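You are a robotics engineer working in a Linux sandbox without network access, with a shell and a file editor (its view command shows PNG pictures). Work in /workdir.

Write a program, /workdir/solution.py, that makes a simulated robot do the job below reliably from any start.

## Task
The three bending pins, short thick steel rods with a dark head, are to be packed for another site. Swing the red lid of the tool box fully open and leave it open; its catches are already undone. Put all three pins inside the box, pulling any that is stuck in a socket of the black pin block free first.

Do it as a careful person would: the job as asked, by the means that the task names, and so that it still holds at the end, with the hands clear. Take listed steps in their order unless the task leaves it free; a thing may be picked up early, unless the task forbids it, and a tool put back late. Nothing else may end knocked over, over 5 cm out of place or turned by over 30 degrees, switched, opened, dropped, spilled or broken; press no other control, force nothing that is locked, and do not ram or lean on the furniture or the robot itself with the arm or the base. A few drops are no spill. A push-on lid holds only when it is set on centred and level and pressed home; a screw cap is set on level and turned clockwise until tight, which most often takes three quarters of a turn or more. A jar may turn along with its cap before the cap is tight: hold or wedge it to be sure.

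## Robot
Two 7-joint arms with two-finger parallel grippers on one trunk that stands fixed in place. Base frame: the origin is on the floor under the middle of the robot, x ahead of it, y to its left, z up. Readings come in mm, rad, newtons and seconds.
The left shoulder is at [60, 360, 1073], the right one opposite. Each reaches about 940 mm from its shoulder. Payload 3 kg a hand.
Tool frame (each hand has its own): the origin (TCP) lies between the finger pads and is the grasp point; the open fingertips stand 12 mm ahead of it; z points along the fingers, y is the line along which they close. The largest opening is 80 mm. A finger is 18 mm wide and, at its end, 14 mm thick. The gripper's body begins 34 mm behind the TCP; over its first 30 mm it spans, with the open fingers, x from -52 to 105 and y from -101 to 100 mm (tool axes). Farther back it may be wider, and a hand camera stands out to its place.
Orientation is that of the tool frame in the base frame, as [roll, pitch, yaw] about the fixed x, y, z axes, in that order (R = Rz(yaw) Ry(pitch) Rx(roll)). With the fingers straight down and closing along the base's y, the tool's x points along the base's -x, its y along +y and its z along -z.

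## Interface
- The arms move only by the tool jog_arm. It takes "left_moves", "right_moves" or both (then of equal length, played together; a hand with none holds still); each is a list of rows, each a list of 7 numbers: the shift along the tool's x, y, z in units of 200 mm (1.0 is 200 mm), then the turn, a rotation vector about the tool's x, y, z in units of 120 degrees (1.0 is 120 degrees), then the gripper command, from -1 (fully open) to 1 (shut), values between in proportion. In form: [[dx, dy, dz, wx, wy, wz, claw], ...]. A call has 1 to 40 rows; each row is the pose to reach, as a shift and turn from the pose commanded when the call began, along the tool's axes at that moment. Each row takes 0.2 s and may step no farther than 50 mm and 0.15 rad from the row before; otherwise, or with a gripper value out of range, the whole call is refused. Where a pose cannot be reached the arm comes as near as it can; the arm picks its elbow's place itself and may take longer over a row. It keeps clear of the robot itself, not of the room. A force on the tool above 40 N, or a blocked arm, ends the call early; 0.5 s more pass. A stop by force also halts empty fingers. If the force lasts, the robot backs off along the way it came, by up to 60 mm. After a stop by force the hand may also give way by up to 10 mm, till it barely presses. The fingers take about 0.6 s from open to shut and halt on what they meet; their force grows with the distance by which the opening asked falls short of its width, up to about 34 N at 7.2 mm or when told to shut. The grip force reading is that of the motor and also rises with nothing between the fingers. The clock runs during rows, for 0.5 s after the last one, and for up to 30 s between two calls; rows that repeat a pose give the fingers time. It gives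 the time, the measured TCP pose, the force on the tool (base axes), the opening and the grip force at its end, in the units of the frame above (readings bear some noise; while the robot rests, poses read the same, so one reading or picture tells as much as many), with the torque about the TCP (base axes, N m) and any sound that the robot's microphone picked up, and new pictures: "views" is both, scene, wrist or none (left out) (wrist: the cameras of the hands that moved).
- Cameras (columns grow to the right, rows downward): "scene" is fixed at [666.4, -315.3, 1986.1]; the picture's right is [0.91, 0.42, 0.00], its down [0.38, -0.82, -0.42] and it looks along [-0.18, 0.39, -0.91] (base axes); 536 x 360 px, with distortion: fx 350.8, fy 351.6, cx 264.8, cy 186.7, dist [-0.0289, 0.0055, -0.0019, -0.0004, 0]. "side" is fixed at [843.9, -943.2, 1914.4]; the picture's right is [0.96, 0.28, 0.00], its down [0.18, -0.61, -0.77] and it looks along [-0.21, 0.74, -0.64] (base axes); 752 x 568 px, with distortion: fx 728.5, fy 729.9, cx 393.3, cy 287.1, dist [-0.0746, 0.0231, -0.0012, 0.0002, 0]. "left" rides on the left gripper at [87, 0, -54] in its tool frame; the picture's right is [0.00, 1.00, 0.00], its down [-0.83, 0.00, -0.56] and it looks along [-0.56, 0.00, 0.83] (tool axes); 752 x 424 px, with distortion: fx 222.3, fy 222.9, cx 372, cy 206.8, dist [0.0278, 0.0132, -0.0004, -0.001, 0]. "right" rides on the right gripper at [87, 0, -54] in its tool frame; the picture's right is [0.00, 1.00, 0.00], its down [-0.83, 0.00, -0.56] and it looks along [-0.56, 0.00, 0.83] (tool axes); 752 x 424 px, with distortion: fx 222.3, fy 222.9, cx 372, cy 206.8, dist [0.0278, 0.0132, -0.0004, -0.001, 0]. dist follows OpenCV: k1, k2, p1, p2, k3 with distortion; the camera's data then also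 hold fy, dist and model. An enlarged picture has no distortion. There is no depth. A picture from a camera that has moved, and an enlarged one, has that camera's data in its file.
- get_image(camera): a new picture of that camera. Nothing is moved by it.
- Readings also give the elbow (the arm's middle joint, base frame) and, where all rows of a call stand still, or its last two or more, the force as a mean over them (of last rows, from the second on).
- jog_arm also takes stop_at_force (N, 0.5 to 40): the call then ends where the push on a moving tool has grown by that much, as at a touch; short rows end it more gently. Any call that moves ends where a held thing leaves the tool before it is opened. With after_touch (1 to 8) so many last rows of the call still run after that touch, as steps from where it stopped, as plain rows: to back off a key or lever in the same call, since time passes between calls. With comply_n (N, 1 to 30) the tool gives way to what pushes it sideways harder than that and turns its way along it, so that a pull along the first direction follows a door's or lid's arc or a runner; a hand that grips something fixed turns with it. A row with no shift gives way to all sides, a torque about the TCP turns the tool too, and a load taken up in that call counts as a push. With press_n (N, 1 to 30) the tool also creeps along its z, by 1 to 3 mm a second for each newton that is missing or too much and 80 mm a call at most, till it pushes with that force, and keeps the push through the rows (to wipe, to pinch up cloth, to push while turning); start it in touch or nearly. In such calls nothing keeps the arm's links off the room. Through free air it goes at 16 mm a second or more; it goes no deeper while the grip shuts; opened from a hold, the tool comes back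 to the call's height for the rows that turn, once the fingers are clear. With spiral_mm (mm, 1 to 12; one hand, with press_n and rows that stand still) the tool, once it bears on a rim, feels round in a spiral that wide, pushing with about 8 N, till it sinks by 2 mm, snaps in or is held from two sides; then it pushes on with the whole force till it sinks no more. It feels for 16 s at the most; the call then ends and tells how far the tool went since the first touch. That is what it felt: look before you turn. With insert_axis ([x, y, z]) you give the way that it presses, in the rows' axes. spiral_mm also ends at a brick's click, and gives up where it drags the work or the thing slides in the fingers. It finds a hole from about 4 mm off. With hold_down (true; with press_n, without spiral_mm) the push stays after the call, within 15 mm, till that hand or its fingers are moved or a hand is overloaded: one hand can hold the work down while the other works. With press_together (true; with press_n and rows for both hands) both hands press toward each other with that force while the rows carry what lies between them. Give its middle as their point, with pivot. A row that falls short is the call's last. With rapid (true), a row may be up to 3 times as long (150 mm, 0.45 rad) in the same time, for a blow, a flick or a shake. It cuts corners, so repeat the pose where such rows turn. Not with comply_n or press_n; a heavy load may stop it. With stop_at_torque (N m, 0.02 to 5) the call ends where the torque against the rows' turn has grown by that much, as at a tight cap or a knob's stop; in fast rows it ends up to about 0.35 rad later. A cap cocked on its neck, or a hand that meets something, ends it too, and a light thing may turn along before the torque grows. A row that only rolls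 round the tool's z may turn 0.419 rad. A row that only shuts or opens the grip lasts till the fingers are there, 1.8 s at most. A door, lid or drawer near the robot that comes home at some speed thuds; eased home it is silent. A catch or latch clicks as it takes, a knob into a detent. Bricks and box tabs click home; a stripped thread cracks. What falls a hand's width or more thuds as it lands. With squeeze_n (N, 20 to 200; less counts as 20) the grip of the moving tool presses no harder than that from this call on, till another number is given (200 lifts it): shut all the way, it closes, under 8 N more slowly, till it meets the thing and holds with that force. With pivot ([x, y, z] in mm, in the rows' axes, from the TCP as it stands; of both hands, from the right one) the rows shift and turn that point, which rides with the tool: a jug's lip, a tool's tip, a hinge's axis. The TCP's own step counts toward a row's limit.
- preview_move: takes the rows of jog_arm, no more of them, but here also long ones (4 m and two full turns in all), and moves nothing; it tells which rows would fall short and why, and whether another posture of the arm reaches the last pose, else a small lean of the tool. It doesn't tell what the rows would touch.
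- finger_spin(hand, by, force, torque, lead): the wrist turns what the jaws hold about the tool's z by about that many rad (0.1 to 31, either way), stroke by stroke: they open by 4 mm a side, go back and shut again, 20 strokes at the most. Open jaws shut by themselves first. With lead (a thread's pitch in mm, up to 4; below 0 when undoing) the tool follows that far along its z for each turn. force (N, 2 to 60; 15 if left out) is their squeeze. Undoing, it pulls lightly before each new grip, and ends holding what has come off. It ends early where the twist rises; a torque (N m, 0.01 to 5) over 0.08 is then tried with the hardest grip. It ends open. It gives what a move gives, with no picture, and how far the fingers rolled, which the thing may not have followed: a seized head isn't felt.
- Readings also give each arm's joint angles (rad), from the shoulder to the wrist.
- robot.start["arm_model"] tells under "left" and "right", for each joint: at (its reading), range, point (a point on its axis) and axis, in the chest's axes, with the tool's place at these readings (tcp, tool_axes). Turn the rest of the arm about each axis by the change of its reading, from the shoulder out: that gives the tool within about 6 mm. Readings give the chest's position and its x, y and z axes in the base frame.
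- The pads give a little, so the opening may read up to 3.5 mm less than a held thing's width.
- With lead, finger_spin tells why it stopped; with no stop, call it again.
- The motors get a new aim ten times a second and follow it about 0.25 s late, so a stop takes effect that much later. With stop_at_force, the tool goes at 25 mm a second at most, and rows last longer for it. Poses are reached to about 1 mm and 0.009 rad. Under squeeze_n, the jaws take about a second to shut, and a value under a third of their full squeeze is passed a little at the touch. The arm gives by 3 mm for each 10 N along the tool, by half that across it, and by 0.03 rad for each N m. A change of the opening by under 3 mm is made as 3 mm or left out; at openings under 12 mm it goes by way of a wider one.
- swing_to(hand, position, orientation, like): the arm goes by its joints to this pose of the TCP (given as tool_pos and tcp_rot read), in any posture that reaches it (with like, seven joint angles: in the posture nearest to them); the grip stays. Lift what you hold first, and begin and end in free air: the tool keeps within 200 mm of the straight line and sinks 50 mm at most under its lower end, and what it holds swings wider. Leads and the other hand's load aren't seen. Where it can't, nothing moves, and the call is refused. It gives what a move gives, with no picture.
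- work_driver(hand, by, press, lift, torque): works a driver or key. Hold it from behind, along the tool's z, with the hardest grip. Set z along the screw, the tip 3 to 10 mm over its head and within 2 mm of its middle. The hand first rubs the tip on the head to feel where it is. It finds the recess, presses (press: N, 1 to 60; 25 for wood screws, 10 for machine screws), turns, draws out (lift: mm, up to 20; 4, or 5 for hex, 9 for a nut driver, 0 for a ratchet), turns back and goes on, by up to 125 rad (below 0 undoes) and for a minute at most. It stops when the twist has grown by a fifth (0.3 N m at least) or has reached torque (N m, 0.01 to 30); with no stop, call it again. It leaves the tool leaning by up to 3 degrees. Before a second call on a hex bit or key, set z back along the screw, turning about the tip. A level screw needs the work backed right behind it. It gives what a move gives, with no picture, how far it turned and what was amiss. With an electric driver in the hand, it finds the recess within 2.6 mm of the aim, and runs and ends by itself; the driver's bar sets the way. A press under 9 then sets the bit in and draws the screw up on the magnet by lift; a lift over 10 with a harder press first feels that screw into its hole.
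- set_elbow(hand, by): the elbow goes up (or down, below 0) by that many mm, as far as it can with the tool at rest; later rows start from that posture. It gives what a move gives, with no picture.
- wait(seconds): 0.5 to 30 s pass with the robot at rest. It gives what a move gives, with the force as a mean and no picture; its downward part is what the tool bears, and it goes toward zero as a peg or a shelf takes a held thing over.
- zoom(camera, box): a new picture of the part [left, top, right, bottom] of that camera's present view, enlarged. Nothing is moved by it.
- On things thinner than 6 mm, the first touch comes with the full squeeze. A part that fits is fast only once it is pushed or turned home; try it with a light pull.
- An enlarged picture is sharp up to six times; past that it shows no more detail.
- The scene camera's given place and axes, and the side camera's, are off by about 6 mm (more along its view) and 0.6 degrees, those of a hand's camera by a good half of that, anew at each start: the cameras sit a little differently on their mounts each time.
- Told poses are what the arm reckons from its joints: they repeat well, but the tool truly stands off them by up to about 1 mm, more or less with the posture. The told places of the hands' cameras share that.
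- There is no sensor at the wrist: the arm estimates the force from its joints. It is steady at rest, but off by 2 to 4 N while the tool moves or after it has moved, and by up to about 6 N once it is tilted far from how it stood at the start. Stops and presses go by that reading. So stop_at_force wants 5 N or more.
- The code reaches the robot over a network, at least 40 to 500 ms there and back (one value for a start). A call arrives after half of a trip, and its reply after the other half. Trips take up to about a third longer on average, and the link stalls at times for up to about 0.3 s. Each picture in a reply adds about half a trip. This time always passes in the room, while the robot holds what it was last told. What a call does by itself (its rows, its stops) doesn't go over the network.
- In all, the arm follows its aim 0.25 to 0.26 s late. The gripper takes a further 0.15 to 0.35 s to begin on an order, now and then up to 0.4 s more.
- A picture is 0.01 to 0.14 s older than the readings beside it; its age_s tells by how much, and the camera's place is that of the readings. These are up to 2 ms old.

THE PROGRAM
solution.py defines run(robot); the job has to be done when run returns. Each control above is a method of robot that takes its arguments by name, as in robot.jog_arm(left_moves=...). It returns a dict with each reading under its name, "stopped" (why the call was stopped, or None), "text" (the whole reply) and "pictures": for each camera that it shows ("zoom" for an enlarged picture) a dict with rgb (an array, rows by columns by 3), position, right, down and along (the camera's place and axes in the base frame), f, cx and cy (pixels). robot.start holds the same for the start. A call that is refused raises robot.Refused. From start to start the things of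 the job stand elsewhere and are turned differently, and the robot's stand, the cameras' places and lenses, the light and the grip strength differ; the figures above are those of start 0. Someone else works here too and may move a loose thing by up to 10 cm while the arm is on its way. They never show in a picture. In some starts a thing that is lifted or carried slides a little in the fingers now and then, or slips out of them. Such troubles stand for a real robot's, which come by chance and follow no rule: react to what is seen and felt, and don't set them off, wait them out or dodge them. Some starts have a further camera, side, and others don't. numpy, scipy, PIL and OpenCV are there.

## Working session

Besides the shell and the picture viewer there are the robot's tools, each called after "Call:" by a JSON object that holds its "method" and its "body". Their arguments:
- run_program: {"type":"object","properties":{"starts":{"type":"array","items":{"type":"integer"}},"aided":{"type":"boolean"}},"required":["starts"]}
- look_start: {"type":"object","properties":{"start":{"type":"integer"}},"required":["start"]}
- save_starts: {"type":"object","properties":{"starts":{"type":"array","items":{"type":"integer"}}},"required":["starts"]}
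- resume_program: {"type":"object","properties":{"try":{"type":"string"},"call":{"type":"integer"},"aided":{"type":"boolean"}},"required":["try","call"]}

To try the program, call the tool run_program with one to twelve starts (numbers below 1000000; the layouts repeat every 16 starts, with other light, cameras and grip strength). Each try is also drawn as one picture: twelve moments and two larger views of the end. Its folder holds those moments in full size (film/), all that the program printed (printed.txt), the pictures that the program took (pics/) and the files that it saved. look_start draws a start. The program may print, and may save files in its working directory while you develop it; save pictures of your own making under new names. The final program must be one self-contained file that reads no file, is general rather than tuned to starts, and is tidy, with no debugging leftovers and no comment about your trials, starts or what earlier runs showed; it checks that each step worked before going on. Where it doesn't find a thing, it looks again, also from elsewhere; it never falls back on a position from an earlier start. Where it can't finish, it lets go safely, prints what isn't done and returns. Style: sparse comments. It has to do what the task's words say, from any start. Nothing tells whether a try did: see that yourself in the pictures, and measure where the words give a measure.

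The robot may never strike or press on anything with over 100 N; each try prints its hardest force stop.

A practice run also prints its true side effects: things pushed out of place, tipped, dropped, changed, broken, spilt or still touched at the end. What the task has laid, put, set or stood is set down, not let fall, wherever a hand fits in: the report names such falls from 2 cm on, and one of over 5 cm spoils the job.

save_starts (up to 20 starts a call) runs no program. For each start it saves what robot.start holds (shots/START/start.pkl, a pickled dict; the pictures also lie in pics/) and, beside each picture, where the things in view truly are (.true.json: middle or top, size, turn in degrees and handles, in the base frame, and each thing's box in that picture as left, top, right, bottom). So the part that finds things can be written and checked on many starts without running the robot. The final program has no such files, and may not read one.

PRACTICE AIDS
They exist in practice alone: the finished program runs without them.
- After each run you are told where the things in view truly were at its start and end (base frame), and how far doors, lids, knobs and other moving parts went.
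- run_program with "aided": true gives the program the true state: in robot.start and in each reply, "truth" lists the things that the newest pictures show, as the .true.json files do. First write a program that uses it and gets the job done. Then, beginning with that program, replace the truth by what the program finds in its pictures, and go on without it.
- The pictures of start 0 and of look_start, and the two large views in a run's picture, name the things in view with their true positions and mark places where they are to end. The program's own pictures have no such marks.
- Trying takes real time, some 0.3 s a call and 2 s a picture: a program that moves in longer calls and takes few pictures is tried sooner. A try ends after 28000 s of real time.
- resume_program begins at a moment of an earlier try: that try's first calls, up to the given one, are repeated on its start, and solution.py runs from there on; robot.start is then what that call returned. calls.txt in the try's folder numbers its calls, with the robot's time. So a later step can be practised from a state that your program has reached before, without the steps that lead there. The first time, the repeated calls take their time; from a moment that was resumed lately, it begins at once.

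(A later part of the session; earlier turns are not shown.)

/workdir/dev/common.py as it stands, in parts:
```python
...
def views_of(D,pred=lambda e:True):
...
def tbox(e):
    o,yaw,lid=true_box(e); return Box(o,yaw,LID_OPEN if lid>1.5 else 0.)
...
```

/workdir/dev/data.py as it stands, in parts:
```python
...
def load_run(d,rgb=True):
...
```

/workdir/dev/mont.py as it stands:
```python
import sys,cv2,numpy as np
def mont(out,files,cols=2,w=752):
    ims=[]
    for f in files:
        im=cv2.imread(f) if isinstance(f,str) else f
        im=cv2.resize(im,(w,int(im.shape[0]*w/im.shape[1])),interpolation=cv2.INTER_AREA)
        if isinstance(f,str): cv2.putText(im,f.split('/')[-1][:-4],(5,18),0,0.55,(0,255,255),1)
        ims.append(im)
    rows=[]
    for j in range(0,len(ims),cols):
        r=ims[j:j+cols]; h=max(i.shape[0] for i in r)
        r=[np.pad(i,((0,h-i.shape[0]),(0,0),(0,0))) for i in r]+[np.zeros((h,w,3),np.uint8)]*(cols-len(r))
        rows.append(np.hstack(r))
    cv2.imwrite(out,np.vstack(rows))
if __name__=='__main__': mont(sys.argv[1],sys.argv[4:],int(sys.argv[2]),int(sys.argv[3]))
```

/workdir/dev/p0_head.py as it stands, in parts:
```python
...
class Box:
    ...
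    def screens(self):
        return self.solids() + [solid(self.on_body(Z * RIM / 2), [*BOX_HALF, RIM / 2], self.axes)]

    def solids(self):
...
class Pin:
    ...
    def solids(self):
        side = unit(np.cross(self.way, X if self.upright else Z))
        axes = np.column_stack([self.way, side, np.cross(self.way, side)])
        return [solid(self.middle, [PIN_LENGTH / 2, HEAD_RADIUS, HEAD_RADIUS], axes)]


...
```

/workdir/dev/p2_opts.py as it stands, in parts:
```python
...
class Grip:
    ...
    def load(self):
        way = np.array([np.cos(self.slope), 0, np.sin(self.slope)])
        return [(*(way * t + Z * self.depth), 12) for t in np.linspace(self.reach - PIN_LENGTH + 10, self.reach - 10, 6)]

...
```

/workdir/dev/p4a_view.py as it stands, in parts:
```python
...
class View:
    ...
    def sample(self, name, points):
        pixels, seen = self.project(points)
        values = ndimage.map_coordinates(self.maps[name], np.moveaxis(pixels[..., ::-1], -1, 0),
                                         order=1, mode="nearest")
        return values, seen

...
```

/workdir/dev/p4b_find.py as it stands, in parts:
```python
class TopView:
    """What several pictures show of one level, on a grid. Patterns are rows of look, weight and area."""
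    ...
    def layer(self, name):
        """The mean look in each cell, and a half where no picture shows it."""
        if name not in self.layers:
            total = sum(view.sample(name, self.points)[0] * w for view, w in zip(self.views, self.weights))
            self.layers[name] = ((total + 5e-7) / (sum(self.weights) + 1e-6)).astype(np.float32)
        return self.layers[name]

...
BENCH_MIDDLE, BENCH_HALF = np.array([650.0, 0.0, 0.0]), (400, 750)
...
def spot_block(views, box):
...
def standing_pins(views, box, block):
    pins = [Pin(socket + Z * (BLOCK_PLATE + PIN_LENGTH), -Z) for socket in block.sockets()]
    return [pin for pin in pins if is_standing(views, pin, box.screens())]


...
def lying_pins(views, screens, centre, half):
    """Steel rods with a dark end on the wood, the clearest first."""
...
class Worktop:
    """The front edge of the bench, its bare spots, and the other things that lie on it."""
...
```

Call:
{"method": "run_program", "body": {"starts": [1120,1122,1123,1125,1126,1127,1128,1130,1131,1132,1133,1134], "aided": true}}

```text
start 1120: the program ran to its end; ended at 347 s after 161 calls; force stops 0; side effects: none; picture: runs/020_start1120/film.png
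truly, at the start (base frame, mm): tool box lid middle [643.0, 109.0, 1067.0], turned to -0.0 degrees (shut 0.0, open 105.0); bending pin middle [798.0, -130.0, 965.0], turned 0.0 degrees; tool box middle [643.0, 110.0, 963.0], turned 0.0 degrees; bending pin middle [798.0, -30.0, 965.0], turned 0.0 degrees; bending pin middle [620.0, -217.0, 910.0], turned 0.0 degrees; left tool box catch middle [532.0, -23.0, 986.0], turned to 90.0 degrees (shut 0.0, open 90.0)
truly, at the end (base frame, mm): tool box lid middle [640.0, 289.0, 1118.0], turned to 105.0 degrees (shut 0.0, open 105.0); bending pin middle [557.0, 113.0, 915.0], turned -157.0 degrees; tool box middle [641.0, 112.0, 963.0], turned 0.0 degrees; bending pin middle [676.0, 136.0, 915.0], turned -178.0 degrees; bending pin middle [622.0, 121.0, 914.0], turned 0.0 degrees
truly, parts that move: tool box lid turns from 0 (shut) to 105 (open) degrees: -0 at the start, -0 to 105 on the way, 105 at the end; left tool box catch turns from 0 (shut) to 90 (open) degrees: 90 at the start, 90 to 90 on the way, 90 at the end; right tool box catch turns from 0 (shut) to 90 (open) degrees: 90 at the start, 90 to 90 on the way, 90 at the end; vice jaw slides from 0 (shut) to 80 (open) mm: -0 at the start, -0 to -0 on the way, -0 at the end; anti-spatter spray bottle trigger turns from 0 (shut) to 20 (open) degrees: -0 at the start, -0 to -0 on the way, -0 at the end
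Trouble: the pin slipped out of the fingers
Trouble: the pin is not where it was
Done: the lid is open and the pins are in the box

start 1122: the program ran to its end; ended at 225 s after 99 calls; force stops 0; side effects: none; picture: runs/020_start1122/film.png
truly, at the start (base frame, mm): tool box lid middle [511.0, 193.0, 1067.0], turned to -0.0 degrees (shut 0.0, open 105.0); bending pin middle [698.0, -180.0, 965.0], turned 0.0 degrees; tool box middle [513.0, 193.0, 963.0], turned -110.0 degrees; bending pin middle [698.0, -80.0, 965.0], turned 0.0 degrees; bending pin middle [520.0, -267.0, 910.0], turned 0.0 degrees; left tool box catch middle [427.0, 343.0, 986.0], turned to 90.0 degrees (shut 0.0, open 90.0); right tool box catch middle [350.0, 133.0, 986.0], turned to 90.0 degrees (shut 0.0, open 90.0); spattered gas nozzle middle [698.0, -390.0, 1022.0], turned 0.0 degrees
truly, at the end (base frame, mm): tool box lid middle [679.0, 131.0, 1118.0], turned to 105.0 degrees (shut 0.0, open 105.0); bending pin middle [505.0, 161.0, 915.0], turned 70.0 degrees; tool box middle [513.0, 192.0, 963.0], turned -110.0 degrees; bending pin middle [519.0, 207.0, 915.0], turned 71.0 degrees; bending pin middle [468.0, 127.0, 914.0], turned 70.0 degrees; vice jaw middle [358.0, 510.0, 970.0], slid to -0.0 (shut 0.0, open 80.0); vice screw bar middle [283.0, 510.0, 946.0], turned to -0.0 degrees (shut 0.0, open 200.0); left tool box catch middle [427.0, 343.0, 986.0], turned to 90.0 degrees (shut 0.0, open 90.0)
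truly, parts that move: tool box lid turns from 0 (shut) to 105 (open) degrees: -0 at the start, -0 to 105 on the way, 105 at the end; left tool box catch turns from 0 (shut) to 90 (open) degrees: 90 at the start, 90 to 90 on the way, 90 at the end; right tool box catch turns from 0 (shut) to 90 (open) degrees: 90 at the start, 90 to 90 on the way, 90 at the end; vice jaw slides from 0 (shut) to 80 (open) mm: -0 at the start, -0 to -0 on the way, -0 at the end; vice screw bar turns from 0 (shut) to 200 (open) degrees: -0 at the start, -0 to -0 on the way, -0 at the end; anti-spatter spray bottle trigger turns from 0 (shut) to 20 (open) degrees: -0 at the start, -0 to -0 on the way, -0 at the end
Done: the lid is open and the pins are in the box

start 1123: the program ran to its end; ended at 324 s after 153 calls; force stops 0; side effects: none; picture: runs/020_start1123/film.png
truly, at the start (base frame, mm): tool box lid middle [559.0, 191.0, 1067.0], turned to -0.0 degrees (shut 0.0, open 105.0); bending pin middle [748.0, -180.0, 965.0], turned 0.0 degrees; tool box middle [559.0, 190.0, 963.0], turned 171.0 degrees; bending pin middle [748.0, -80.0, 965.0], turned 0.0 degrees; bending pin middle [570.0, -267.0, 910.0], turned 0.0 degrees
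truly, at the end (base frame, mm): tool box lid middle [530.0, 14.0, 1118.0], turned to 105.0 degrees (shut 0.0, open 105.0); bending pin middle [541.0, 212.0, 915.0], turned 173.0 degrees; tool box middle [558.0, 189.0, 963.0], turned 171.0 degrees; bending pin middle [589.0, 204.0, 915.0], turned 173.0 degrees; bending pin middle [488.0, 222.0, 915.0], turned 170.0 degrees; vice jaw middle [408.0, 510.0, 970.0], slid to -0.0 (shut 0.0, open 80.0); vice screw bar middle [333.0, 510.0, 946.0], turned to -0.0 degrees (shut 0.0, open 200.0)
truly, parts that move: tool box lid turns from 0 (shut) to 105 (open) degrees: -0 at the start, -0 to 105 on the way, 105 at the end; right tool box catch turns from 0 (shut) to 90 (open) degrees: 90 at the start, 90 to 90 on the way, 90 at the end; left tool box catch turns from 0 (shut) to 90 (open) degrees: 90 at the start, 90 to 90 on the way, 90 at the end; vice jaw slides from 0 (shut) to 80 (open) mm: -0 at the start, -0 to -0 on the way, -0 at the end; vice screw bar turns from 0 (shut) to 200 (open) degrees: -0 at the start, -0 to -0 on the way, -0 at the end; anti-spatter spray bottle trigger turns from 0 (shut) to 20 (open) degrees: -0 at the start, -0 to -0 on the way, -0 at the end
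Done: the lid is open and the pins are in the box

start 1125: the program ran to its end; ended at 226 s after 101 calls; force stops 0; side effects: none; picture: runs/020_start1125/film.png
truly, at the start (base frame, mm): tool box lid middle [560.0, 232.0, 1067.0], turned to -0.0 degrees (shut 0.0, open 105.0); bending pin middle [748.0, -230.0, 965.0], turned 0.0 degrees; tool box middle [559.0, 234.0, 963.0], turned 15.0 degrees; bending pin middle [748.0, -130.0, 965.0], turned 0.0 degrees; bending pin middle [570.0, -317.0, 910.0], turned 0.0 degrees; left tool box catch middle [485.0, 77.0, 986.0], turned to 90.0 degrees (shut 0.0, open 90.0)
truly, at the end (base frame, mm): tool box lid middle [511.0, 405.0, 1118.0], turned to 105.0 degrees (shut 0.0, open 105.0); bending pin middle [530.0, 231.0, 915.0], turned -163.0 degrees; tool box middle [557.0, 234.0, 963.0], turned 15.0 degrees; bending pin middle [482.0, 218.0, 915.0], turned 13.0 degrees; bending pin middle [583.0, 224.0, 915.0], turned 15.0 degrees; vice jaw middle [408.0, 460.0, 970.0], slid to -0.0 (shut 0.0, open 80.0)
truly, parts that move: tool box lid turns from 0 (shut) to 105 (open) degrees: -0 at the start, -0 to 105 on the way, 105 at the end; left tool box catch turns from 0 (shut) to 90 (open) degrees: 90 at the start, 90 to 90 on the way, 90 at the end; right tool box catch turns from 0 (shut) to 90 (open) degrees: 90 at the start, 90 to 90 on the way, 90 at the end; vice jaw slides from 0 (shut) to 80 (open) mm: -0 at the start, -0 to -0 on the way, -0 at the end; anti-spatter spray bottle trigger turns from 0 (shut) to 20 (open) degrees: -0 at the start, -0 to -0 on the way, -0 at the end; vice screw bar turns from 0 (shut) to 200 (open) degrees: -0 at the start, -0 to -0 on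 the way, -0 at the end
Done: the lid is open and the pins are in the box

start 1126: the program ran to its end; ended at 417 s after 176 calls; force stops 0; side effects: none; picture: runs/020_start1126/film.png
truly, at the start (base frame, mm): tool box lid middle [560.0, 180.0, 1067.0], turned to -0.0 degrees (shut 0.0, open 105.0); bending pin middle [748.0, -230.0, 965.0], turned 0.0 degrees; tool box middle [560.0, 179.0, 963.0], turned 157.0 degrees; bending pin middle [748.0, -130.0, 965.0], turned 0.0 degrees; bending pin middle [570.0, -317.0, 910.0], turned 0.0 degrees
truly, at the end (base frame, mm): tool box lid middle [491.0, 16.0, 1118.0], turned to 105.0 degrees (shut 0.0, open 105.0); bending pin middle [513.0, 222.0, 914.0], turned 159.0 degrees; tool box middle [559.0, 180.0, 963.0], turned 158.0 degrees; bending pin middle [638.0, 169.0, 915.0], turned -20.0 degrees; bending pin middle [587.0, 192.0, 914.0], turned -22.0 degrees; vice jaw middle [408.0, 460.0, 970.0], slid to -0.0 (shut 0.0, open 80.0); vice screw bar middle [333.0, 460.0, 946.0], turned to -0.0 degrees (shut 0.0, open 200.0)
truly, parts that move: tool box lid turns from 0 (shut) to 105 (open) degrees: -0 at the start, -0 to 105 on the way, 105 at the end; right tool box catch turns from 0 (shut) to 90 (open) degrees: 90 at the start, 90 to 90 on the way, 90 at the end; left tool box catch turns from 0 (shut) to 90 (open) degrees: 90 at the start, 90 to 90 on the way, 90 at the end; vice jaw slides from 0 (shut) to 80 (open) mm: -0 at the start, -0 to -0 on the way, -0 at the end; anti-spatter spray bottle trigger turns from 0 (shut) to 20 (open) degrees: -0 at the start, -0 to -0 on the way, -0 at the end; vice screw bar turns from 0 (shut) to 200 (open) degrees: -0 at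 the start, -0 to -0 on the way, -0 at the end
Trouble: the pin has been moved
Done: the lid is open and the pins are in the box

start 1127: the program ran to its end; ended at 261 s after 117 calls; force stops 0; side effects: none; picture: runs/020_start1127/film.png
truly, at the start (base frame, mm): tool box lid middle [592.0, 217.0, 1067.0], turned to -0.0 degrees (shut 0.0, open 105.0); bending pin middle [748.0, -230.0, 965.0], turned 0.0 degrees; tool box middle [592.0, 218.0, 963.0], turned -6.0 degrees; bending pin middle [748.0, -130.0, 965.0], turned 0.0 degrees; bending pin middle [570.0, -317.0, 910.0], turned 0.0 degrees
truly, at the end (base frame, mm): tool box lid middle [600.0, 371.0, 1118.0], turned to 105.0 degrees (shut 0.0, open 105.0); bending pin middle [583.0, 197.0, 914.0], turned 158.0 degrees; tool box middle [587.0, 194.0, 963.0], turned -4.0 degrees; bending pin middle [511.0, 205.0, 915.0], turned -6.0 degrees; bending pin middle [617.0, 173.0, 914.0], turned 155.0 degrees; vice jaw middle [408.0, 460.0, 970.0], slid to 0.0 (shut 0.0, open 80.0); vice screw bar middle [333.0, 460.0, 946.0], turned to -0.0 degrees (shut 0.0, open 200.0)
truly, parts that move: tool box lid turns from 0 (shut) to 105 (open) degrees: -0 at the start, -0 to 105 on the way, 105 at the end; left tool box catch turns from 0 (shut) to 90 (open) degrees: 90 at the start, 90 to 90 on the way, 90 at the end; right tool box catch turns from 0 (shut) to 90 (open) degrees: 90 at the start, 90 to 90 on the way, 90 at the end; anti-spatter spray bottle trigger turns from 0 (shut) to 20 (open) degrees: -0 at the start, -0 to -0 on the way, -0 at the end; vice jaw slides from 0 (shut) to 80 (open) mm: -0 at the start, -0 to -0 on the way, 0 at the end; vice screw bar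 turns from 0 (shut) to 200 (open) degrees: -0 at the start, -0 to -0 on the way, -0 at the end
Trouble: the pin has been moved
Done: the lid is open and the pins are in the box

start 1128: the program ran to its end; ended at 310 s after 121 calls; force stops 0; side effects: none; picture: runs/020_start1128/film.png
truly, at the start (base frame, mm): tool box lid middle [591.0, 213.0, 1067.0], turned to -0.0 degrees (shut 0.0, open 105.0); bending pin middle [748.0, -180.0, 965.0], turned 0.0 degrees; tool box middle [592.0, 212.0, 963.0], turned -169.0 degrees; bending pin middle [748.0, -80.0, 965.0], turned 0.0 degrees; bending pin middle [570.0, -267.0, 910.0], turned 0.0 degrees
truly, at the end (base frame, mm): tool box lid middle [625.0, 37.0, 1118.0], turned to 105.0 degrees (shut 0.0, open 105.0); bending pin middle [529.0, 195.0, 915.0], turned 12.0 degrees; tool box middle [592.0, 211.0, 963.0], turned -169.0 degrees; bending pin middle [624.0, 192.0, 915.0], turned 12.0 degrees; bending pin middle [575.0, 192.0, 915.0], turned 11.0 degrees; vice jaw middle [408.0, 510.0, 970.0], slid to -0.0 (shut 0.0, open 80.0); vice screw bar middle [333.0, 510.0, 946.0], turned to -0.0 degrees (shut 0.0, open 200.0)
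truly, parts that move: tool box lid turns from 0 (shut) to 105 (open) degrees: -0 at the start, -0 to 105 on the way, 105 at the end; right tool box catch turns from 0 (shut) to 90 (open) degrees: 90 at the start, 90 to 90 on the way, 90 at the end; left tool box catch turns from 0 (shut) to 90 (open) degrees: 90 at the start, 90 to 90 on the way, 90 at the end; anti-spatter spray bottle trigger turns from 0 (shut) to 20 (open) degrees: -0 at the start, -0 to -0 on the way, -0 at the end; vice jaw slides from 0 (shut) to 80 (open) mm: -0 at the start, -0 to -0 on the way, -0 at the end; vice screw bar turns from 0 (shut) to 200 (open) degrees: -0 at the start, -0 to -0 on the way, -0 at the end
Done: the lid is open and the pins are in the box

start 1130: the program ran to its end; ended at 267 s after 126 calls; force stops 0; side effects: none; picture: runs/020_start1130/film.png
truly, at the start (base frame, mm): tool box lid middle [577.0, 237.0, 1067.0], turned to -0.0 degrees (shut 0.0, open 105.0); bending pin middle [748.0, -180.0, 965.0], turned 0.0 degrees; tool box middle [577.0, 236.0, 963.0], turned -156.0 degrees; bending pin middle [748.0, -80.0, 965.0], turned 0.0 degrees; bending pin middle [570.0, -267.0, 910.0], turned 0.0 degrees
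truly, at the end (base frame, mm): tool box lid middle [650.0, 75.0, 1118.0], turned to 105.0 degrees (shut 0.0, open 105.0); bending pin middle [519.0, 205.0, 915.0], turned 47.0 degrees; tool box middle [577.0, 237.0, 963.0], turned -156.0 degrees; bending pin middle [656.0, 272.0, 915.0], turned -173.0 degrees; bending pin middle [600.0, 223.0, 915.0], turned -155.0 degrees; vice jaw middle [408.0, 510.0, 970.0], slid to -0.0 (shut 0.0, open 80.0); vice screw bar middle [333.0, 510.0, 946.0], turned to -0.0 degrees (shut 0.0, open 200.0); right tool box catch middle [421.0, 311.0, 986.0], turned to 90.0 degrees (shut 0.0, open 90.0)
truly, parts that move: tool box lid turns from 0 (shut) to 105 (open) degrees: -0 at the start, -0 to 105 on the way, 105 at the end; right tool box catch turns from 0 (shut) to 90 (open) degrees: 90 at the start, 90 to 90 on the way, 90 at the end; left tool box catch turns from 0 (shut) to 90 (open) degrees: 90 at the start, 90 to 90 on the way, 90 at the end; vice jaw slides from 0 (shut) to 80 (open) mm: -0 at the start, -0 to -0 on the way, -0 at the end; anti-spatter spray bottle trigger turns from 0 (shut) to 20 (open) degrees: -0 at the start, -0 to -0 on the way, -0 at the end; vice screw bar turns from 0 (shut) to 200 (open) degrees: -0 at the start, -0 to -0 on the way, -0 at the end; parts scale tare button slides from 0 (shut) to 2 (open) mm: -0 at the start, -0 to -0 on the way, -0 at the end
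Trouble: the pin has been moved
Done: the lid is open and the pins are in the box

start 1131: the program ran to its end; ended at 234 s after 95 calls; force stops 0; side effects: none; picture: runs/020_start1131/film.png
truly, at the start (base frame, mm): tool box lid middle [508.0, 107.0, 1067.0], turned to -0.0 degrees (shut 0.0, open 105.0); bending pin middle [748.0, -230.0, 965.0], turned 0.0 degrees; tool box middle [509.0, 107.0, 963.0], turned -88.0 degrees; bending pin middle [748.0, -130.0, 965.0], turned 0.0 degrees; bending pin middle [570.0, -317.0, 910.0], turned 0.0 degrees
truly, at the end (base frame, mm): tool box lid middle [687.0, 110.0, 1118.0], turned to 105.0 degrees (shut 0.0, open 105.0); bending pin middle [513.0, 81.0, 915.0], turned 91.0 degrees; tool box middle [510.0, 105.0, 963.0], turned -88.0 degrees; bending pin middle [511.0, 128.0, 915.0], turned 91.0 degrees; bending pin middle [493.0, 30.0, 914.0], turned 92.0 degrees; vice jaw middle [408.0, 460.0, 970.0], slid to -0.0 (shut 0.0, open 80.0); vice screw bar middle [333.0, 460.0, 946.0], turned to -0.0 degrees (shut 0.0, open 200.0)
truly, parts that move: tool box lid turns from 0 (shut) to 105 (open) degrees: -0 at the start, -0 to 105 on the way, 105 at the end; left tool box catch turns from 0 (shut) to 90 (open) degrees: 90 at the start, 90 to 90 on the way, 90 at the end; right tool box catch turns from 0 (shut) to 90 (open) degrees: 90 at the start, 90 to 90 on the way, 90 at the end; vice jaw slides from 0 (shut) to 80 (open) mm: -0 at the start, -0 to -0 on the way, -0 at the end; vice screw bar turns from 0 (shut) to 200 (open) degrees: -0 at the start, -0 to -0 on the way, -0 at the end; left workbench drawer slides from 0 (shut) to 415 (open) mm: 0 at the start, 0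 to 0 on the way, 0 at the end; right workbench drawer slides from 0 (shut) to 415 (open) mm: 0 at the start, 0 to 0 on the way, 0 at the end
Done: the lid is open and the pins are in the box

start 1132: the program ran to its end; ended at 223 s after 94 calls; force stops 0; side effects: none; picture: runs/020_start1132/film.png
truly, at the start (base frame, mm): tool box lid middle [628.0, 306.0, 1067.0], turned to -0.0 degrees (shut 0.0, open 105.0); bending pin middle [748.0, -180.0, 965.0], turned 0.0 degrees; tool box middle [629.0, 306.0, 963.0], turned -100.0 degrees; bending pin middle [748.0, -80.0, 965.0], turned 0.0 degrees; bending pin middle [570.0, -267.0, 910.0], turned 0.0 degrees
truly, at the end (base frame, mm): tool box lid middle [805.0, 278.0, 1118.0], turned to 105.0 degrees (shut 0.0, open 105.0); bending pin middle [625.0, 286.0, 915.0], turned 79.0 degrees; tool box middle [630.0, 308.0, 963.0], turned -100.0 degrees; bending pin middle [622.0, 235.0, 915.0], turned -101.0 degrees; bending pin middle [657.0, 325.0, 914.0], turned 81.0 degrees; vice jaw middle [408.0, 510.0, 970.0], slid to -0.0 (shut 0.0, open 80.0); vice screw bar middle [333.0, 510.0, 946.0], turned to -0.0 degrees (shut 0.0, open 200.0)
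truly, parts that move: tool box lid turns from 0 (shut) to 105 (open) degrees: -0 at the start, -0 to 105 on the way, 105 at the end; left tool box catch turns from 0 (shut) to 90 (open) degrees: 90 at the start, 90 to 90 on the way, 90 at the end; right tool box catch turns from 0 (shut) to 90 (open) degrees: 90 at the start, 90 to 90 on the way, 90 at the end; anti-spatter spray bottle trigger turns from 0 (shut) to 20 (open) degrees: -0 at the start, -0 to -0 on the way, -0 at the end; vice jaw slides from 0 (shut) to 80 (open) mm: -0 at the start, -0 to -0 on the way, -0 at the end; vice screw bar turns from 0 (shut) to 200 (open) degrees: -0 at the start, -0 to -0 on the way, -0 at the end
Done: the lid is open and the pins are in the box

start 1133: the program ran to its end; ended at 1435 s after 645 calls; force stops 0; side effects: dish was pushed out of place; pin was dropped, not set down; bending pin was let fall 17 cm into its place; picture: runs/020_start1133/film.png
truly, at the start (base frame, mm): tool box lid middle [621.0, 146.0, 1067.0], turned to -0.0 degrees (shut 0.0, open 105.0); bending pin middle [798.0, -180.0, 965.0], turned 0.0 degrees; tool box middle [621.0, 145.0, 963.0], turned -177.0 degrees; bending pin middle [798.0, -80.0, 965.0], turned 0.0 degrees; bending pin middle [620.0, -267.0, 910.0], turned 0.0 degrees; right tool box catch middle [503.0, 271.0, 986.0], turned to 90.0 degrees (shut 0.0, open 90.0)
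truly, at the end (base frame, mm): tool box lid middle [627.0, -34.0, 1118.0], turned to 105.0 degrees (shut 0.0, open 105.0); bending pin middle [549.0, 136.0, 915.0], turned 23.0 degrees; tool box middle [619.0, 144.0, 963.0], turned -177.0 degrees; bending pin middle [614.0, 122.0, 915.0], turned -179.0 degrees; bending pin middle [605.0, -175.0, 911.0], turned -63.0 degrees; vice screw bar middle [383.0, 510.0, 946.0], turned to -0.0 degrees (shut 0.0, open 200.0); vice jaw middle [458.0, 510.0, 970.0], slid to -0.0 (shut 0.0, open 80.0)
truly, parts that move: tool box lid turns from 0 (shut) to 105 (open) degrees: -0 at the start, -0 to 105 on the way, 105 at the end; right tool box catch turns from 0 (shut) to 90 (open) degrees: 90 at the start, 90 to 90 on the way, 90 at the end; left tool box catch turns from 0 (shut) to 90 (open) degrees: 90 at the start, 90 to 90 on the way, 90 at the end; vice jaw slides from 0 (shut) to 80 (open) mm: -0 at the start, -0 to -0 on the way, -0 at the end; vice screw bar turns from 0 (shut) to 200 (open) degrees: -0 at the start, -0 to -0 on the way, -0 at the end; anti-spatter spray bottle trigger turns from 0 (shut) to 20 (open) degrees: -0 at the start, -0 to -0 on the way, -0 at the end; parts scale tare button slides from 0 (shut) to 2 (open) mm: -0 at the start, -0 to -0 on the way, -0 at the end
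Trouble: the pin is not where it was
Trouble: the pin slipped out of the fingers
Trouble: the pin slipped out of the fingers
Trouble: the pin slipped out of the fingers
Trouble: the pin slipped out of the fingers
Trouble: the hand met something on its way to the pin
Trouble: the hand met something on its way to the pin
Trouble: the pin slipped out of the fingers
Trouble: the pin is not where it was
Trouble: the hand met something on its way to the pin
Trouble: the pin is not where it was
Trouble: the hand met something on its way to the pin
Trouble: the pin is not where it was
Trouble: the pin is not where it was
Not done: only 2 of the 3 pins are in the box

start 1134: the program ran to its end; ended at 247 s after 102 calls; force stops 0; side effects: none; picture: runs/020_start1134/film.png
truly, at the start (base frame, mm): tool box lid middle [572.0, 317.0, 1067.0], turned to -0.0 degrees (shut 0.0, open 105.0); bending pin middle [748.0, -180.0, 965.0], turned 0.0 degrees; tool box middle [572.0, 316.0, 963.0], turned -177.0 degrees; bending pin middle [748.0, -80.0, 965.0], turned 0.0 degrees; bending pin middle [570.0, -267.0, 910.0], turned 0.0 degrees
truly, at the end (base frame, mm): tool box lid middle [582.0, 138.0, 1118.0], turned to 105.0 degrees (shut 0.0, open 105.0); bending pin middle [571.0, 310.0, 914.0], turned 161.0 degrees; tool box middle [572.0, 315.0, 963.0], turned -177.0 degrees; bending pin middle [497.0, 307.0, 915.0], turned -179.0 degrees; bending pin middle [630.0, 341.0, 914.0], turned -177.0 degrees; right tool box catch middle [453.0, 441.0, 986.0], turned to 90.0 degrees (shut 0.0, open 90.0); vice jaw middle [408.0, 510.0, 970.0], slid to -0.0 (shut 0.0, open 80.0); vice screw bar middle [333.0, 510.0, 946.0], turned to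 -0.0 degrees (shut 0.0, open 200.0)
truly, parts that move: tool box lid turns from 0 (shut) to 105 (open) degrees: -0 at the start, -0 to 105 on the way, 105 at the end; right tool box catch turns from 0 (shut) to 90 (open) degrees: 90 at the start, 90 to 90 on the way, 90 at the end; left tool box catch turns from 0 (shut) to 90 (open) degrees: 90 at the start, 90 to 90 on the way, 90 at the end; vice jaw slides from 0 (shut) to 80 (open) mm: -0 at the start, -0 to -0 on the way, -0 at the end; anti-spatter spray bottle trigger turns from 0 (shut) to 20 (open) degrees: -0 at the start, -0 to -0 on the way, -0 at the end; vice screw bar turns from 0 (shut) to 200 (open) degrees: -0 at the start, -0 to -0 on the way, -0 at the end
Done: the lid is open and the pins are in the box
```

```bash
cd /workdir/dev; python3 events.py '020_start1133' '020_start1120' | cut -c1-200; python3 - <<'EOF'
import pickle,numpy as np
np.set_printoptions(precision=0,suppress=True,linewidth=200)
L=pickle.load(open('/workdir/runs/020_start1133/log.pkl','rb'))['log']
last=None
for i,(name,st,kw,rep,cpu) in enumerate(L):
    for o in rep.get('truth',[]):
        if 'dish' in o['name'] and (last is None or np.abs(np.array(o['centre'])-last).max()>1): last=np.array(o['centre']); print(i,st[-30:],last)
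    if 'aim_at' in st and name=='get_image':
        h=kw['camera']; print(' ',i,h[0],np.array(prev[h+'_tool_pos']),np.degrees(prev[h+'_tcp_rot']),[(*map(int,o['centre']),int(o['yaw']),o['tilt']) for o in rep['truth'] if o['name']=='bending pin' and o['centre'][1]<0])
    if 'left_tool_pos' in rep: prev=rep
EOF
```

```text
020_start1133 cpu 286 max 8
   4 l take_stock [(620, -267, 910), (798, -180, 965), (798, -80, 965)]
   44 r find_pins [(664, -295, 911), (798, -180, 965), (798, -80, 965)]
   59 r pick/pull_free LOST [ 664. -303.  914.] -> [ 665. -302.  941.] [-1. -2.  0.] stopped in row 6 (right hand): the held thing left the tool; the comma
   67 l take_stock [(663, -295, 910), (798, -180, 965), (798, -80, 965)]
   90 r lay [(554, 132, 1112), (663, -295, 910), (798, -80, 965)]
   94 r lay [(549, 136, 915), (663, -295, 910), (798, -80, 965)]
   115 r lay [(549, 136, 915), (550, -240, 911), (663, -295, 910)]
   123 r pick/pull_free LOST [ 558. -245.  915.] -> [ 558. -244.  964.] [-1. -1.  1.] stopped in row 10 (right hand): the held thing left the tool; the comm
   130 l take_stock [(549, -255, 911), (549, 136, 915), (663, -295, 910)]
   153 l pick/pull_free LOST [ 542. -252.  917.] -> [ 542. -252.  960.] [ 0. -1. -0.] stopped in row 9 (left hand): the held thing left the tool; the comman
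   160 l take_stock [(549, 136, 915), (558, -230, 911), (663, -295, 910)]
   189 l lay [(549, 136, 915), (615, 122, 1100), (663, -295, 910)]
   193 l lay [(549, 136, 915), (614, 122, 915), (663, -295, 910)]
   214 r lay [(549, 136, 915), (609, -179, 910), (614, 122, 915)]
   232 l lay/travel LOST [ 594. -189.  967.] -> [ 562. -177. 1204.] [-2.  1.  4.] stopped (left hand): the held thing left the tool; the commanded pose 
   232 l lay/travel ['heard: thud']
   237 l take_stock [(527, -332, 911), (549, 136, 915), (614, 122, 915)]
   259 l pick  [ 509. -339.  966.] -> [ 509. -340.  952.] [0. 2. 4.] stopped in row 5 (left hand): the force on the tool changed by as much
   282 l pick  [ 520. -335.  967.] -> [ 520. -336.  954.] [2. 0. 2.] stopped in row 4 (left hand): the force on the tool changed by as much
   330 r pick/pull_free LOST [ 536. -333.  923.] -> [ 534. -331.  968.] [ 2. -0.  0.] None
   337 l take_stock [(516, -322, 911), (549, 136, 915), (614, 122, 915)]
   423 r pick  [ 522. -320.  964.] -> [ 524. -320.  924.] [1. 0. 3.] stopped in row 6 (right hand): the force on the tool changed by as muc
   511 r pick  [ 522. -321.  963.] -> [ 524. -320.  924.] [-1. -1.  2.] stopped in row 6 (right hand): the force on the tool changed by as muc
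   605 r lay [(549, 136, 915), (605, -175, 911), (614, 122, 915)]
020_start1120 cpu 36 max 4
   4 l take_stock [(620, -217, 910), (798, -130, 965), (798, -30, 965)]
   49 r lay [(553, 118, 1111), (620, -217, 910), (798, -30, 965)]
   53 r lay [(557, 113, 915), (620, -217, 910), (798, -30, 965)]
   63 r pick/pull_free LOST [ 620. -226.  914.] -> [ 620. -226.  964.] [-2. -2.  1.] stopped in row 10 (right hand): the held thing left the tool; the comm
   71 l take_stock [(557, 113, 915), (622, -212, 911), (798, -30, 965)]
   106 r find_pins [(557, 113, 915), (672, -273, 911), (798, -30, 965)]
   128 r lay [(557, 113, 915), (622, 122, 1097), (798, -30, 965)]
   132 r lay [(557, 113, 915), (622, 121, 914), (798, -30, 965)]
   146 r lay [(557, 113, 915), (622, 121, 914), (670, 137, 1111)]
   150 r lay [(557, 113, 915), (622, 121, 914), (676, 136, 915)]
7 k_over_bench/look/travel/swing [ 578. -410.  921.]
  36 r [ 620. -274. 1024.] [180.   0.  90.] [(798, -180, 965, 0, 0), (798, -80, 965, 0, 0), (620, -267, 910, 0, 89)]
  38 r [ 620. -275.  959.] [180.   0.  90.] [(798, -180, 965, 0, 0), (798, -80, 965, 0, 0), (664, -295, 911, 0, 89)]
  54 r [ 663. -302. 1024.] [-180.   -0.   90.] [(798, -180, 965, 0, 0), (798, -80, 965, 0, 0), (664, -295, 911, 0, 89)]
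  56 r [ 664. -301.  959.] [-180.   -0.   90.] [(798, -180, 965, 0, 0), (798, -80, 965, 0, 0), (664, -295, 911, 0, 89)]
  79 r [ 798. -214. 1067.] [180.  25. -90.] [(798, -180, 965, 0, 0), (798, -80, 965, 0, 0), (663, -295, 910, -1, 89)]
  81 r [ 799. -197. 1031.] [180.  25. -90.] [(798, -180, 965, 0, 0), (798, -80, 965, 0, 0), (663, -295, 910, -1, 89)]
  102 r [ 798. -125. 1061.] [-180.   35.  -90.] [(798, -80, 965, 0, 0), (663, -295, 910, -1, 89)]
  104 r [ 798. -103. 1028.] [-180.   35.  -90.] [(798, -80, 965, 0, 0), (663, -295, 910, -1, 89)]
  118 r [ 555. -243. 1024.] [-180.   -0.  151.] [(550, -240, 911, -119, 89), (663, -295, 910, -1, 89)]
  120 r [ 556. -244.  959.] [-180.   -0.  151.] [(550, -240, 911, -119, 89), (663, -295, 910, -1, 89)]
  148 l [ 543. -253. 1026.] [180. -15. -33.] [(549, -255, 911, -122, 89), (663, -295, 910, -1, 89)]
  150 l [ 543. -251.  960.] [180. -15. -34.] [(549, -255, 911, -122, 89), (663, -295, 910, -1, 89)]
  177 l [ 563. -234. 1026.] [180.  12. 141.] [(558, -230, 911, -131, 89), (663, -295, 910, -1, 89)]
  179 l [ 566. -235.  961.] [180.  12. 141.] [(558, -230, 911, -131, 89), (663, -295, 910, -1, 89)]
  200 r [ 663. -287. 1026.] [180.   0. -91.] [(663, -295, 910, -1, 89)]
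  202 r [ 664. -288.  960.] [180.   0. -91.] [(663, -295, 910, -1, 89)]
  226 l [ 594. -190. 1027.] [-180.  -30.   30.] [(609, -179, 910, 121, 89)]
  228 l [ 593. -189.  962.] [180. -30.  31.] [(609, -179, 910, 121, 89)]
  256 l [ 509. -340. 1032.] [171. -30.  25.] [(527, -332, 911, -72, 89)]
  258 l [ 509. -339.  966.] [171. -30.  24.] [(527, -332, 911, -72, 89)]
  279 l [ 520. -334. 1032.] [171. -30.  24.] [(527, -332, 911, -72, 89)]
  281 l [ 520. -335.  967.] [171. -30.  24.] [(527, -332, 911, -72, 89)]
  325 r [ 532. -332. 1028.] [-172.   -0. -160.] [(527, -332, 911, -72, 89)]
  327 r [ 533. -331.  963.] [-172.   -0. -160.] [(527, -332, 911, -72, 89)]
328 do/attempt/next_step/pick/jog [ 570. -402.  935.]
329 next_step/pick/set_fingers/jog [ 567. -398.  933.]
330 t/next_step/pick/pull_free/jog [ 562. -394.  927.]
331 next_step/pick/set_fingers/jog [ 560. -390.  921.]
  377 l [ 509. -324. 1031.] [172. -15.  23.] [(516, -322, 911, -71, 89)]
  420 r [ 522. -320. 1028.] [-172.   -0. -158.] [(516, -322, 911, -71, 89)]
  422 r [ 522. -320.  964.] [-172.   -0. -159.] [(516, -322, 911, -71, 89)]
  463 l [ 509. -324. 1031.] [172. -15.  24.] [(516, -322, 911, -71, 89)]
  508 r [ 522. -321. 1029.] [-172.    0. -159.] [(516, -322, 911, -71, 89)]
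  510 r [ 522. -321.  963.] [-172.    0. -159.] [(516, -322, 911, -71, 89)]
  549 l [ 509. -325. 1031.] [171. -30.  26.] [(516, -322, 911, -71, 89)]
  551 l [ 510. -324.  967.] [171. -30.  26.] [(516, -322, 911, -71, 89)]
  593 r [ 521. -320. 1029.] [-172.    0. -159.] [(516, -322, 911, -71, 89)]
  595 r [ 522. -321.  964.] [-172.   -0. -160.] [(516, -322, 911, -71, 89)]
597 next_step/pick/set_fingers/jog [ 553. -389.  924.]
598 t/next_step/pick/pull_free/jog [ 550. -389.  950.]
599 mpt/next_step/lay/travel/swing [ 654. -283.  946.]
600 mpt/next_step/lay/travel/swing [ 658. -248.  939.]
601 mpt/next_step/lay/travel/swing [ 652. -236.  996.]
602 do/attempt/next_step/lay/jog [ 652. -237.  921.]
  610 r [ 615. -177. 1026.] [-180.   12. -150.] [(605, -175, 911, -63, 89)]
```

View /workdir/runs/020_start1133/film.png

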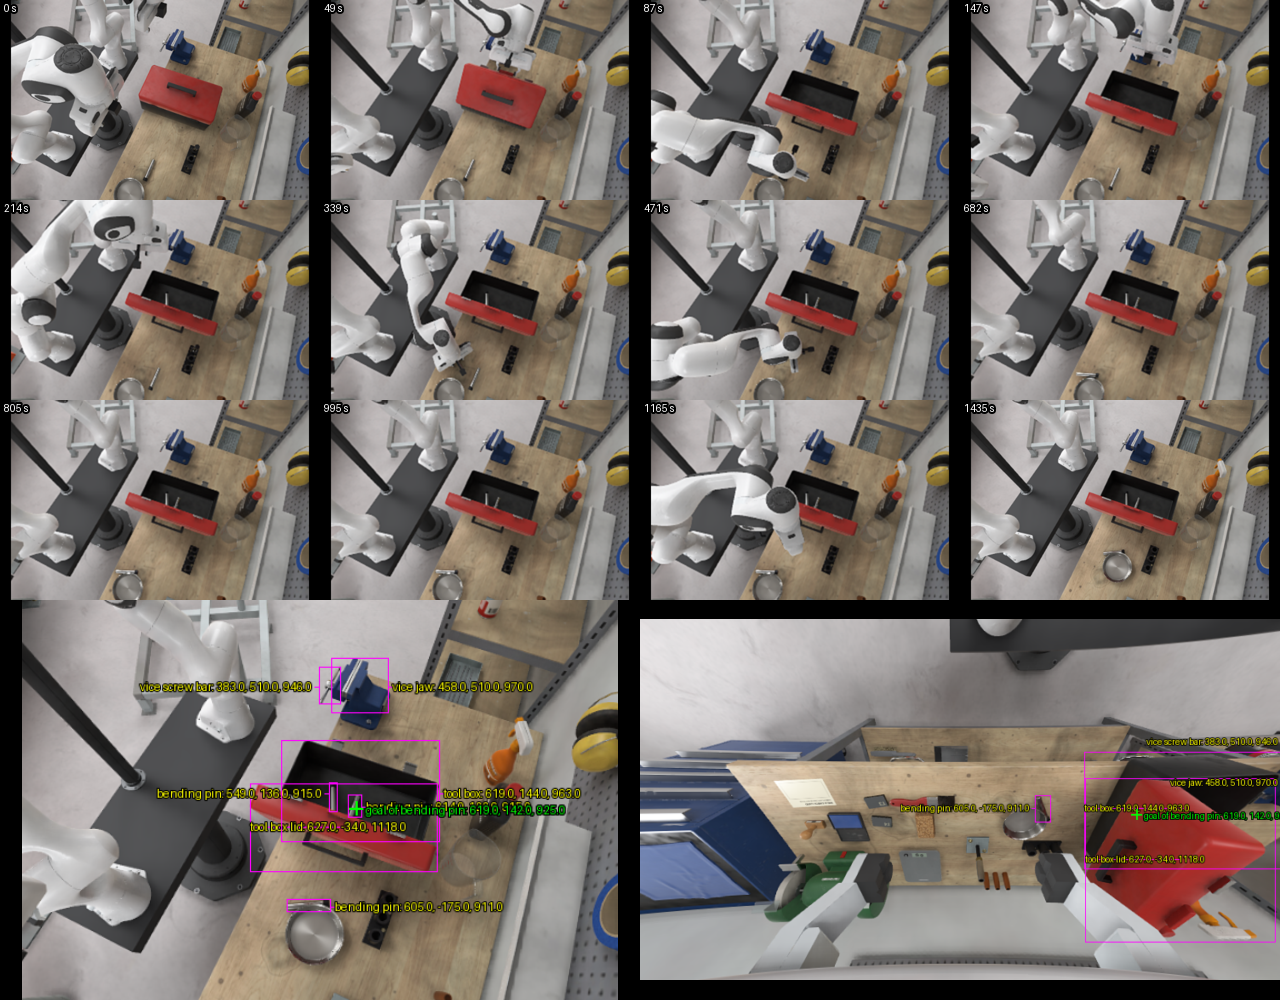

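```bash
cd /workdir/dev; python3 showlog.py 020_start1133 327 332 | cut -c1-150;  python3 showlog.py 020_start1133 596 605 | cut -c1-150; cat > t_wt2.py <<'EOF'
exec(open('/workdir/dev/common.py').read())
ims=[]
for run in sys.argv[1:]:
    D=load_run(run); E=views_of(D,lambda e:e['i']<14)
    ov=[e['view'] for e in E if e['i']==0 or 'take_stock' in e['tag']]; sv=[e for e in E if 'look_over' in e['tag']][:2]; box=tbox(sv[0]); sv=[e['view'] for e in sv]
    block=spot_block(sv,box); st=standing_pins(sv,box,block); ly=lying_pins(sv,box.screens()+block.solids(),BENCH_MIDDLE+Z*911,BENCH_HALF)
    W=Worktop(ov+sv,box,st+ly+[block])
    top=TopView(ov+sv,BENCH_MIDDLE+Z*900,BENCH_HALF,box.screens())
    mx=np.max([v.sample('wood',top.points)[0]*(w>0) for v,w in zip(top.views,top.weights)],0)
    im=np.dstack([255*mx,255*top.layer('wood'),255*(W.to_clutter>0)]).astype(np.uint8)[::-1,::-1]
    im=cv2.resize(im,None,fx=3,fy=3,interpolation=cv2.INTER_NEAREST)
    d=[o for e in D for o in e['truth'] if 'dish' in o['name']][0]; c=d['centre']; print(d['size'],c)
    cv2.circle(im,(int(750-c[1]+1),int(1050-c[0]+1)),int(d['size'][0]/2),(0,200,0),1)
    k=block.origin; u,v=int(750-k[1]),int(1050-k[0]); ims.append(im[v-90:v+370,u-120:u+480])
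cv2.imwrite('/tmp/f.png',np.vstack([np.hstack(ims[k:k+2]) for k in range(0,len(ims),2)]))
EOF
python3 t_wt2.py 020_start1133 020_start1122 020_start1126 020_start1134
```

```text
327  get_ r attempt/next_step/pick/aim_at_pin cpu0.0 [[549, 136, 915], [614, 122, 915], [527, -332, 911]]
328 717.8 jog_ r attempt/next_step/pick cpu0.2 p[ 535 -332  920] F[-1 -2  5] op42.0 n6
329 724.3 jog_ r attempt/next_step/pick/set_fingers cpu0.0 p[ 536 -333  923] F[ 2 -6 10] op23.1 n5
330 727.0 jog_ r attempt/next_step/pick/pull_free cpu0.0 p[ 534 -331  968] F[2 0 0] op2.2 n10
331 729.2 jog_ r attempt/next_step/pick/set_fingers cpu0.0 p[ 534 -331  968] F[2 0 1] op42.2 n5
332 730.7 jog_ r attempt/next_step/pick cpu0.0 p[ 534 -331 1028] F[ 2 -1 -1] op42.2 n3
596 1319.3 jog_ r attempt/next_step/pick cpu0.2 p[ 523 -320  923] F[-3 -1 10] op42.0 n6
597 1325.8 jog_ r attempt/next_step/pick/set_fingers cpu0.0 p[ 526 -321  923] F[ 3 -3  9] op23.3 n5
598 1328.6 jog_ r attempt/next_step/pick/pull_free cpu0.0 p[ 524 -321  967] F[ 2 -2 -6] op23.1 n10
599 1331.2 swin r attempt/next_step/lay/travel cpu0.9 p[ 622 -218  963] F[ 1 -1 -8] op23.1 dq0.03
600 1332.7 swin r attempt/next_step/lay/travel cpu0.0 p[ 623 -187  963] F[ 0 -1 -6] op23.1 dq0.04
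601 1334.1 swin r attempt/next_step/lay/travel cpu0.0 p[ 615 -177 1023] F[ 0  0 -6] op23.1 dq0.04
602 1339.3 jog_ r attempt/next_step/lay cpu0.0 p[ 615 -176  926] F[-7 -1 17] op23.8 n16
603 1342.3 jog_ r attempt/next_step/lay/set_fingers cpu0.0 p[ 615 -176  926] F[ 1 -2  0] op33.7 n5
604 1344.8 jog_ r attempt/next_step/lay cpu0.0 p[ 615 -177 1024] F[ 1 -2 -1] op33.7 n8
605  get_ r attempt/next_step/lay cpu0.0 [[549, 136, 915], [614, 122, 915], [605, -175, 911]]
[150.0, 146.0, 42.0] [578.0, -410.0, 921.0]
[150.0, 146.0, 42.0] [478.0, -410.0, 921.0]
[150.0, 146.0, 42.0] [528.0, -460.0, 921.0]
[150.0, 146.0, 42.0] [528.0, -410.0, 921.0]
```

View /tmp/f.png

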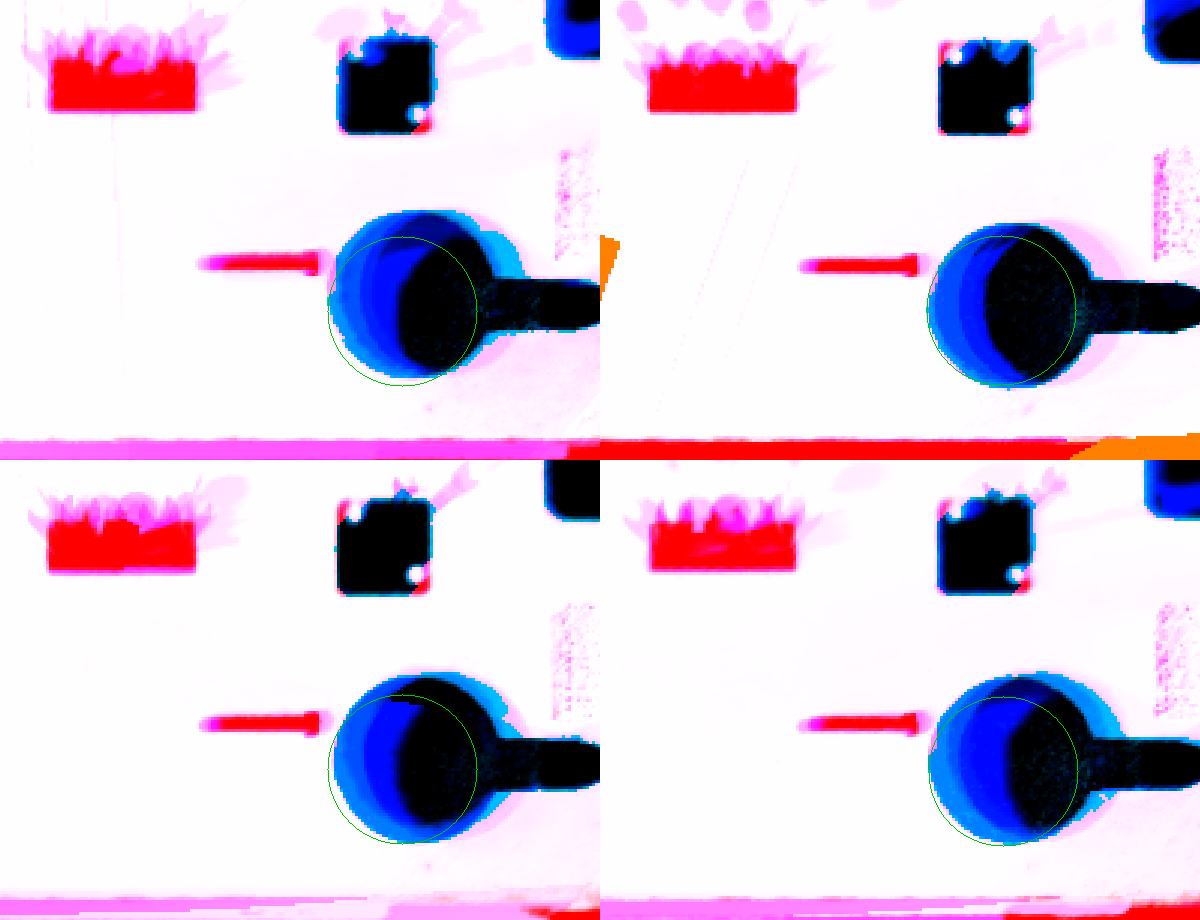

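```bash
cd /workdir/dev; cat > t_grips.py <<'EOF'
import pickle,glob,numpy as np
from scipy.spatial.transform import Rotation as Ro
np.set_printoptions(precision=1,suppress=True,linewidth=200)
R=[]
for f in sorted(glob.glob('/workdir/runs/*/log.pkl')):
    if f.split('/')[-2]<'010': continue
    L=pickle.load(open(f,'rb'))['log']
    for i,(name,st,kw,rep,cpu) in enumerate(L):
        if name=='jog_arm' and st.endswith('pick/set_fingers/jog') and kw.get('squeeze_n'):
            h='left' if 'left_moves' in kw else 'right'; d=L[i-1]; b=L[i-3][3]
            if h+'_tool_pos' not in b: continue
            row=np.array(d[2][h+'_moves'][-1]); Rm=Ro.from_euler('xyz',b[h+'_tcp_rot']).as_matrix(); aim=b[h+'_tool_pos']+Rm@row[:3]*200
            R.append((f.split('/')[-2],i,rep[h+'_opening'],d[3][h+'_tool_pos'][2],np.linalg.norm(aim-d[3][h+'_tool_pos']),d[3][h+'_ft_force'][2],rep[h+'_ft_force'][2],rep[h+'_tool_pos'][2]-d[3][h+'_tool_pos'][2],bool(d[3]['stopped'])))
for nm,sel in(('lying',lambda r:r[3]<950),('neck',lambda r:950<r[3]<1005),('head',lambda r:r[3]>1005)):
    A=np.array([r[2:] for r in R if sel(r)],float); print(nm,len(A),'stopped',A[:,-1].sum()); print(np.percentile(A[:,:-1],[0,2,50,95,98,100],axis=0).T)
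for r in R:
    if r[3]<950 and(r[2]>20.5 or r[4]>2.5 or r[-1]): print(r)
EOF
python3 t_grips.py
```

```text
lying 152 stopped 0.0
[[ 17.9  17.9  18.3  18.6  18.7  23.3]
 [913.3 913.4 914.5 921.2 921.9 923.4]
 [  0.1   0.2   0.6   1.1   1.4   4.6]
 [ -2.1  -1.5   0.6   2.5   2.9   9.9]
 [ -2.5  -1.7   0.7   2.7   3.   10. ]
 [ -1.   -0.8   0.1   0.3   0.6   3.1]]
neck 130 stopped 0.0
[[ 18.4  18.4  18.8  18.9  18.9  19. ]
 [994.2 994.4 995.1 995.5 995.8 996. ]
 [  0.2   0.3   0.7   1.1   1.3   1.5]
 [ -1.8  -1.3   0.9   2.5   2.9   3.3]
 [ -1.6  -1.3   0.9   2.5   3.    3.3]
 [ -0.8  -0.4   0.1   0.4   0.5   0.9]]
head 4 stopped 0.0
[[  24.9   24.9   25.2   25.8   25.8   25.8]
 [1014.1 1014.1 1014.2 1014.5 1014.6 1014.6]
 [   0.2    0.2    0.4    0.7    0.7    0.7]
 [  -0.5   -0.5   -0.4    0.2    0.3    0.3]
 [  -0.6   -0.6   -0.4    0.2    0.3    0.3]
 [  -0.1   -0.1    0.     0.2    0.2    0.2]]
('020_start1133', 329, 23.1, 919.7, np.float64(2.1566890767713525), 5.0, 10.0, 3.099999999999909, False)
('020_start1133', 597, 23.3, 923.4, np.float64(4.605327402391398), 9.9, 9.2, 0.0, False)
```

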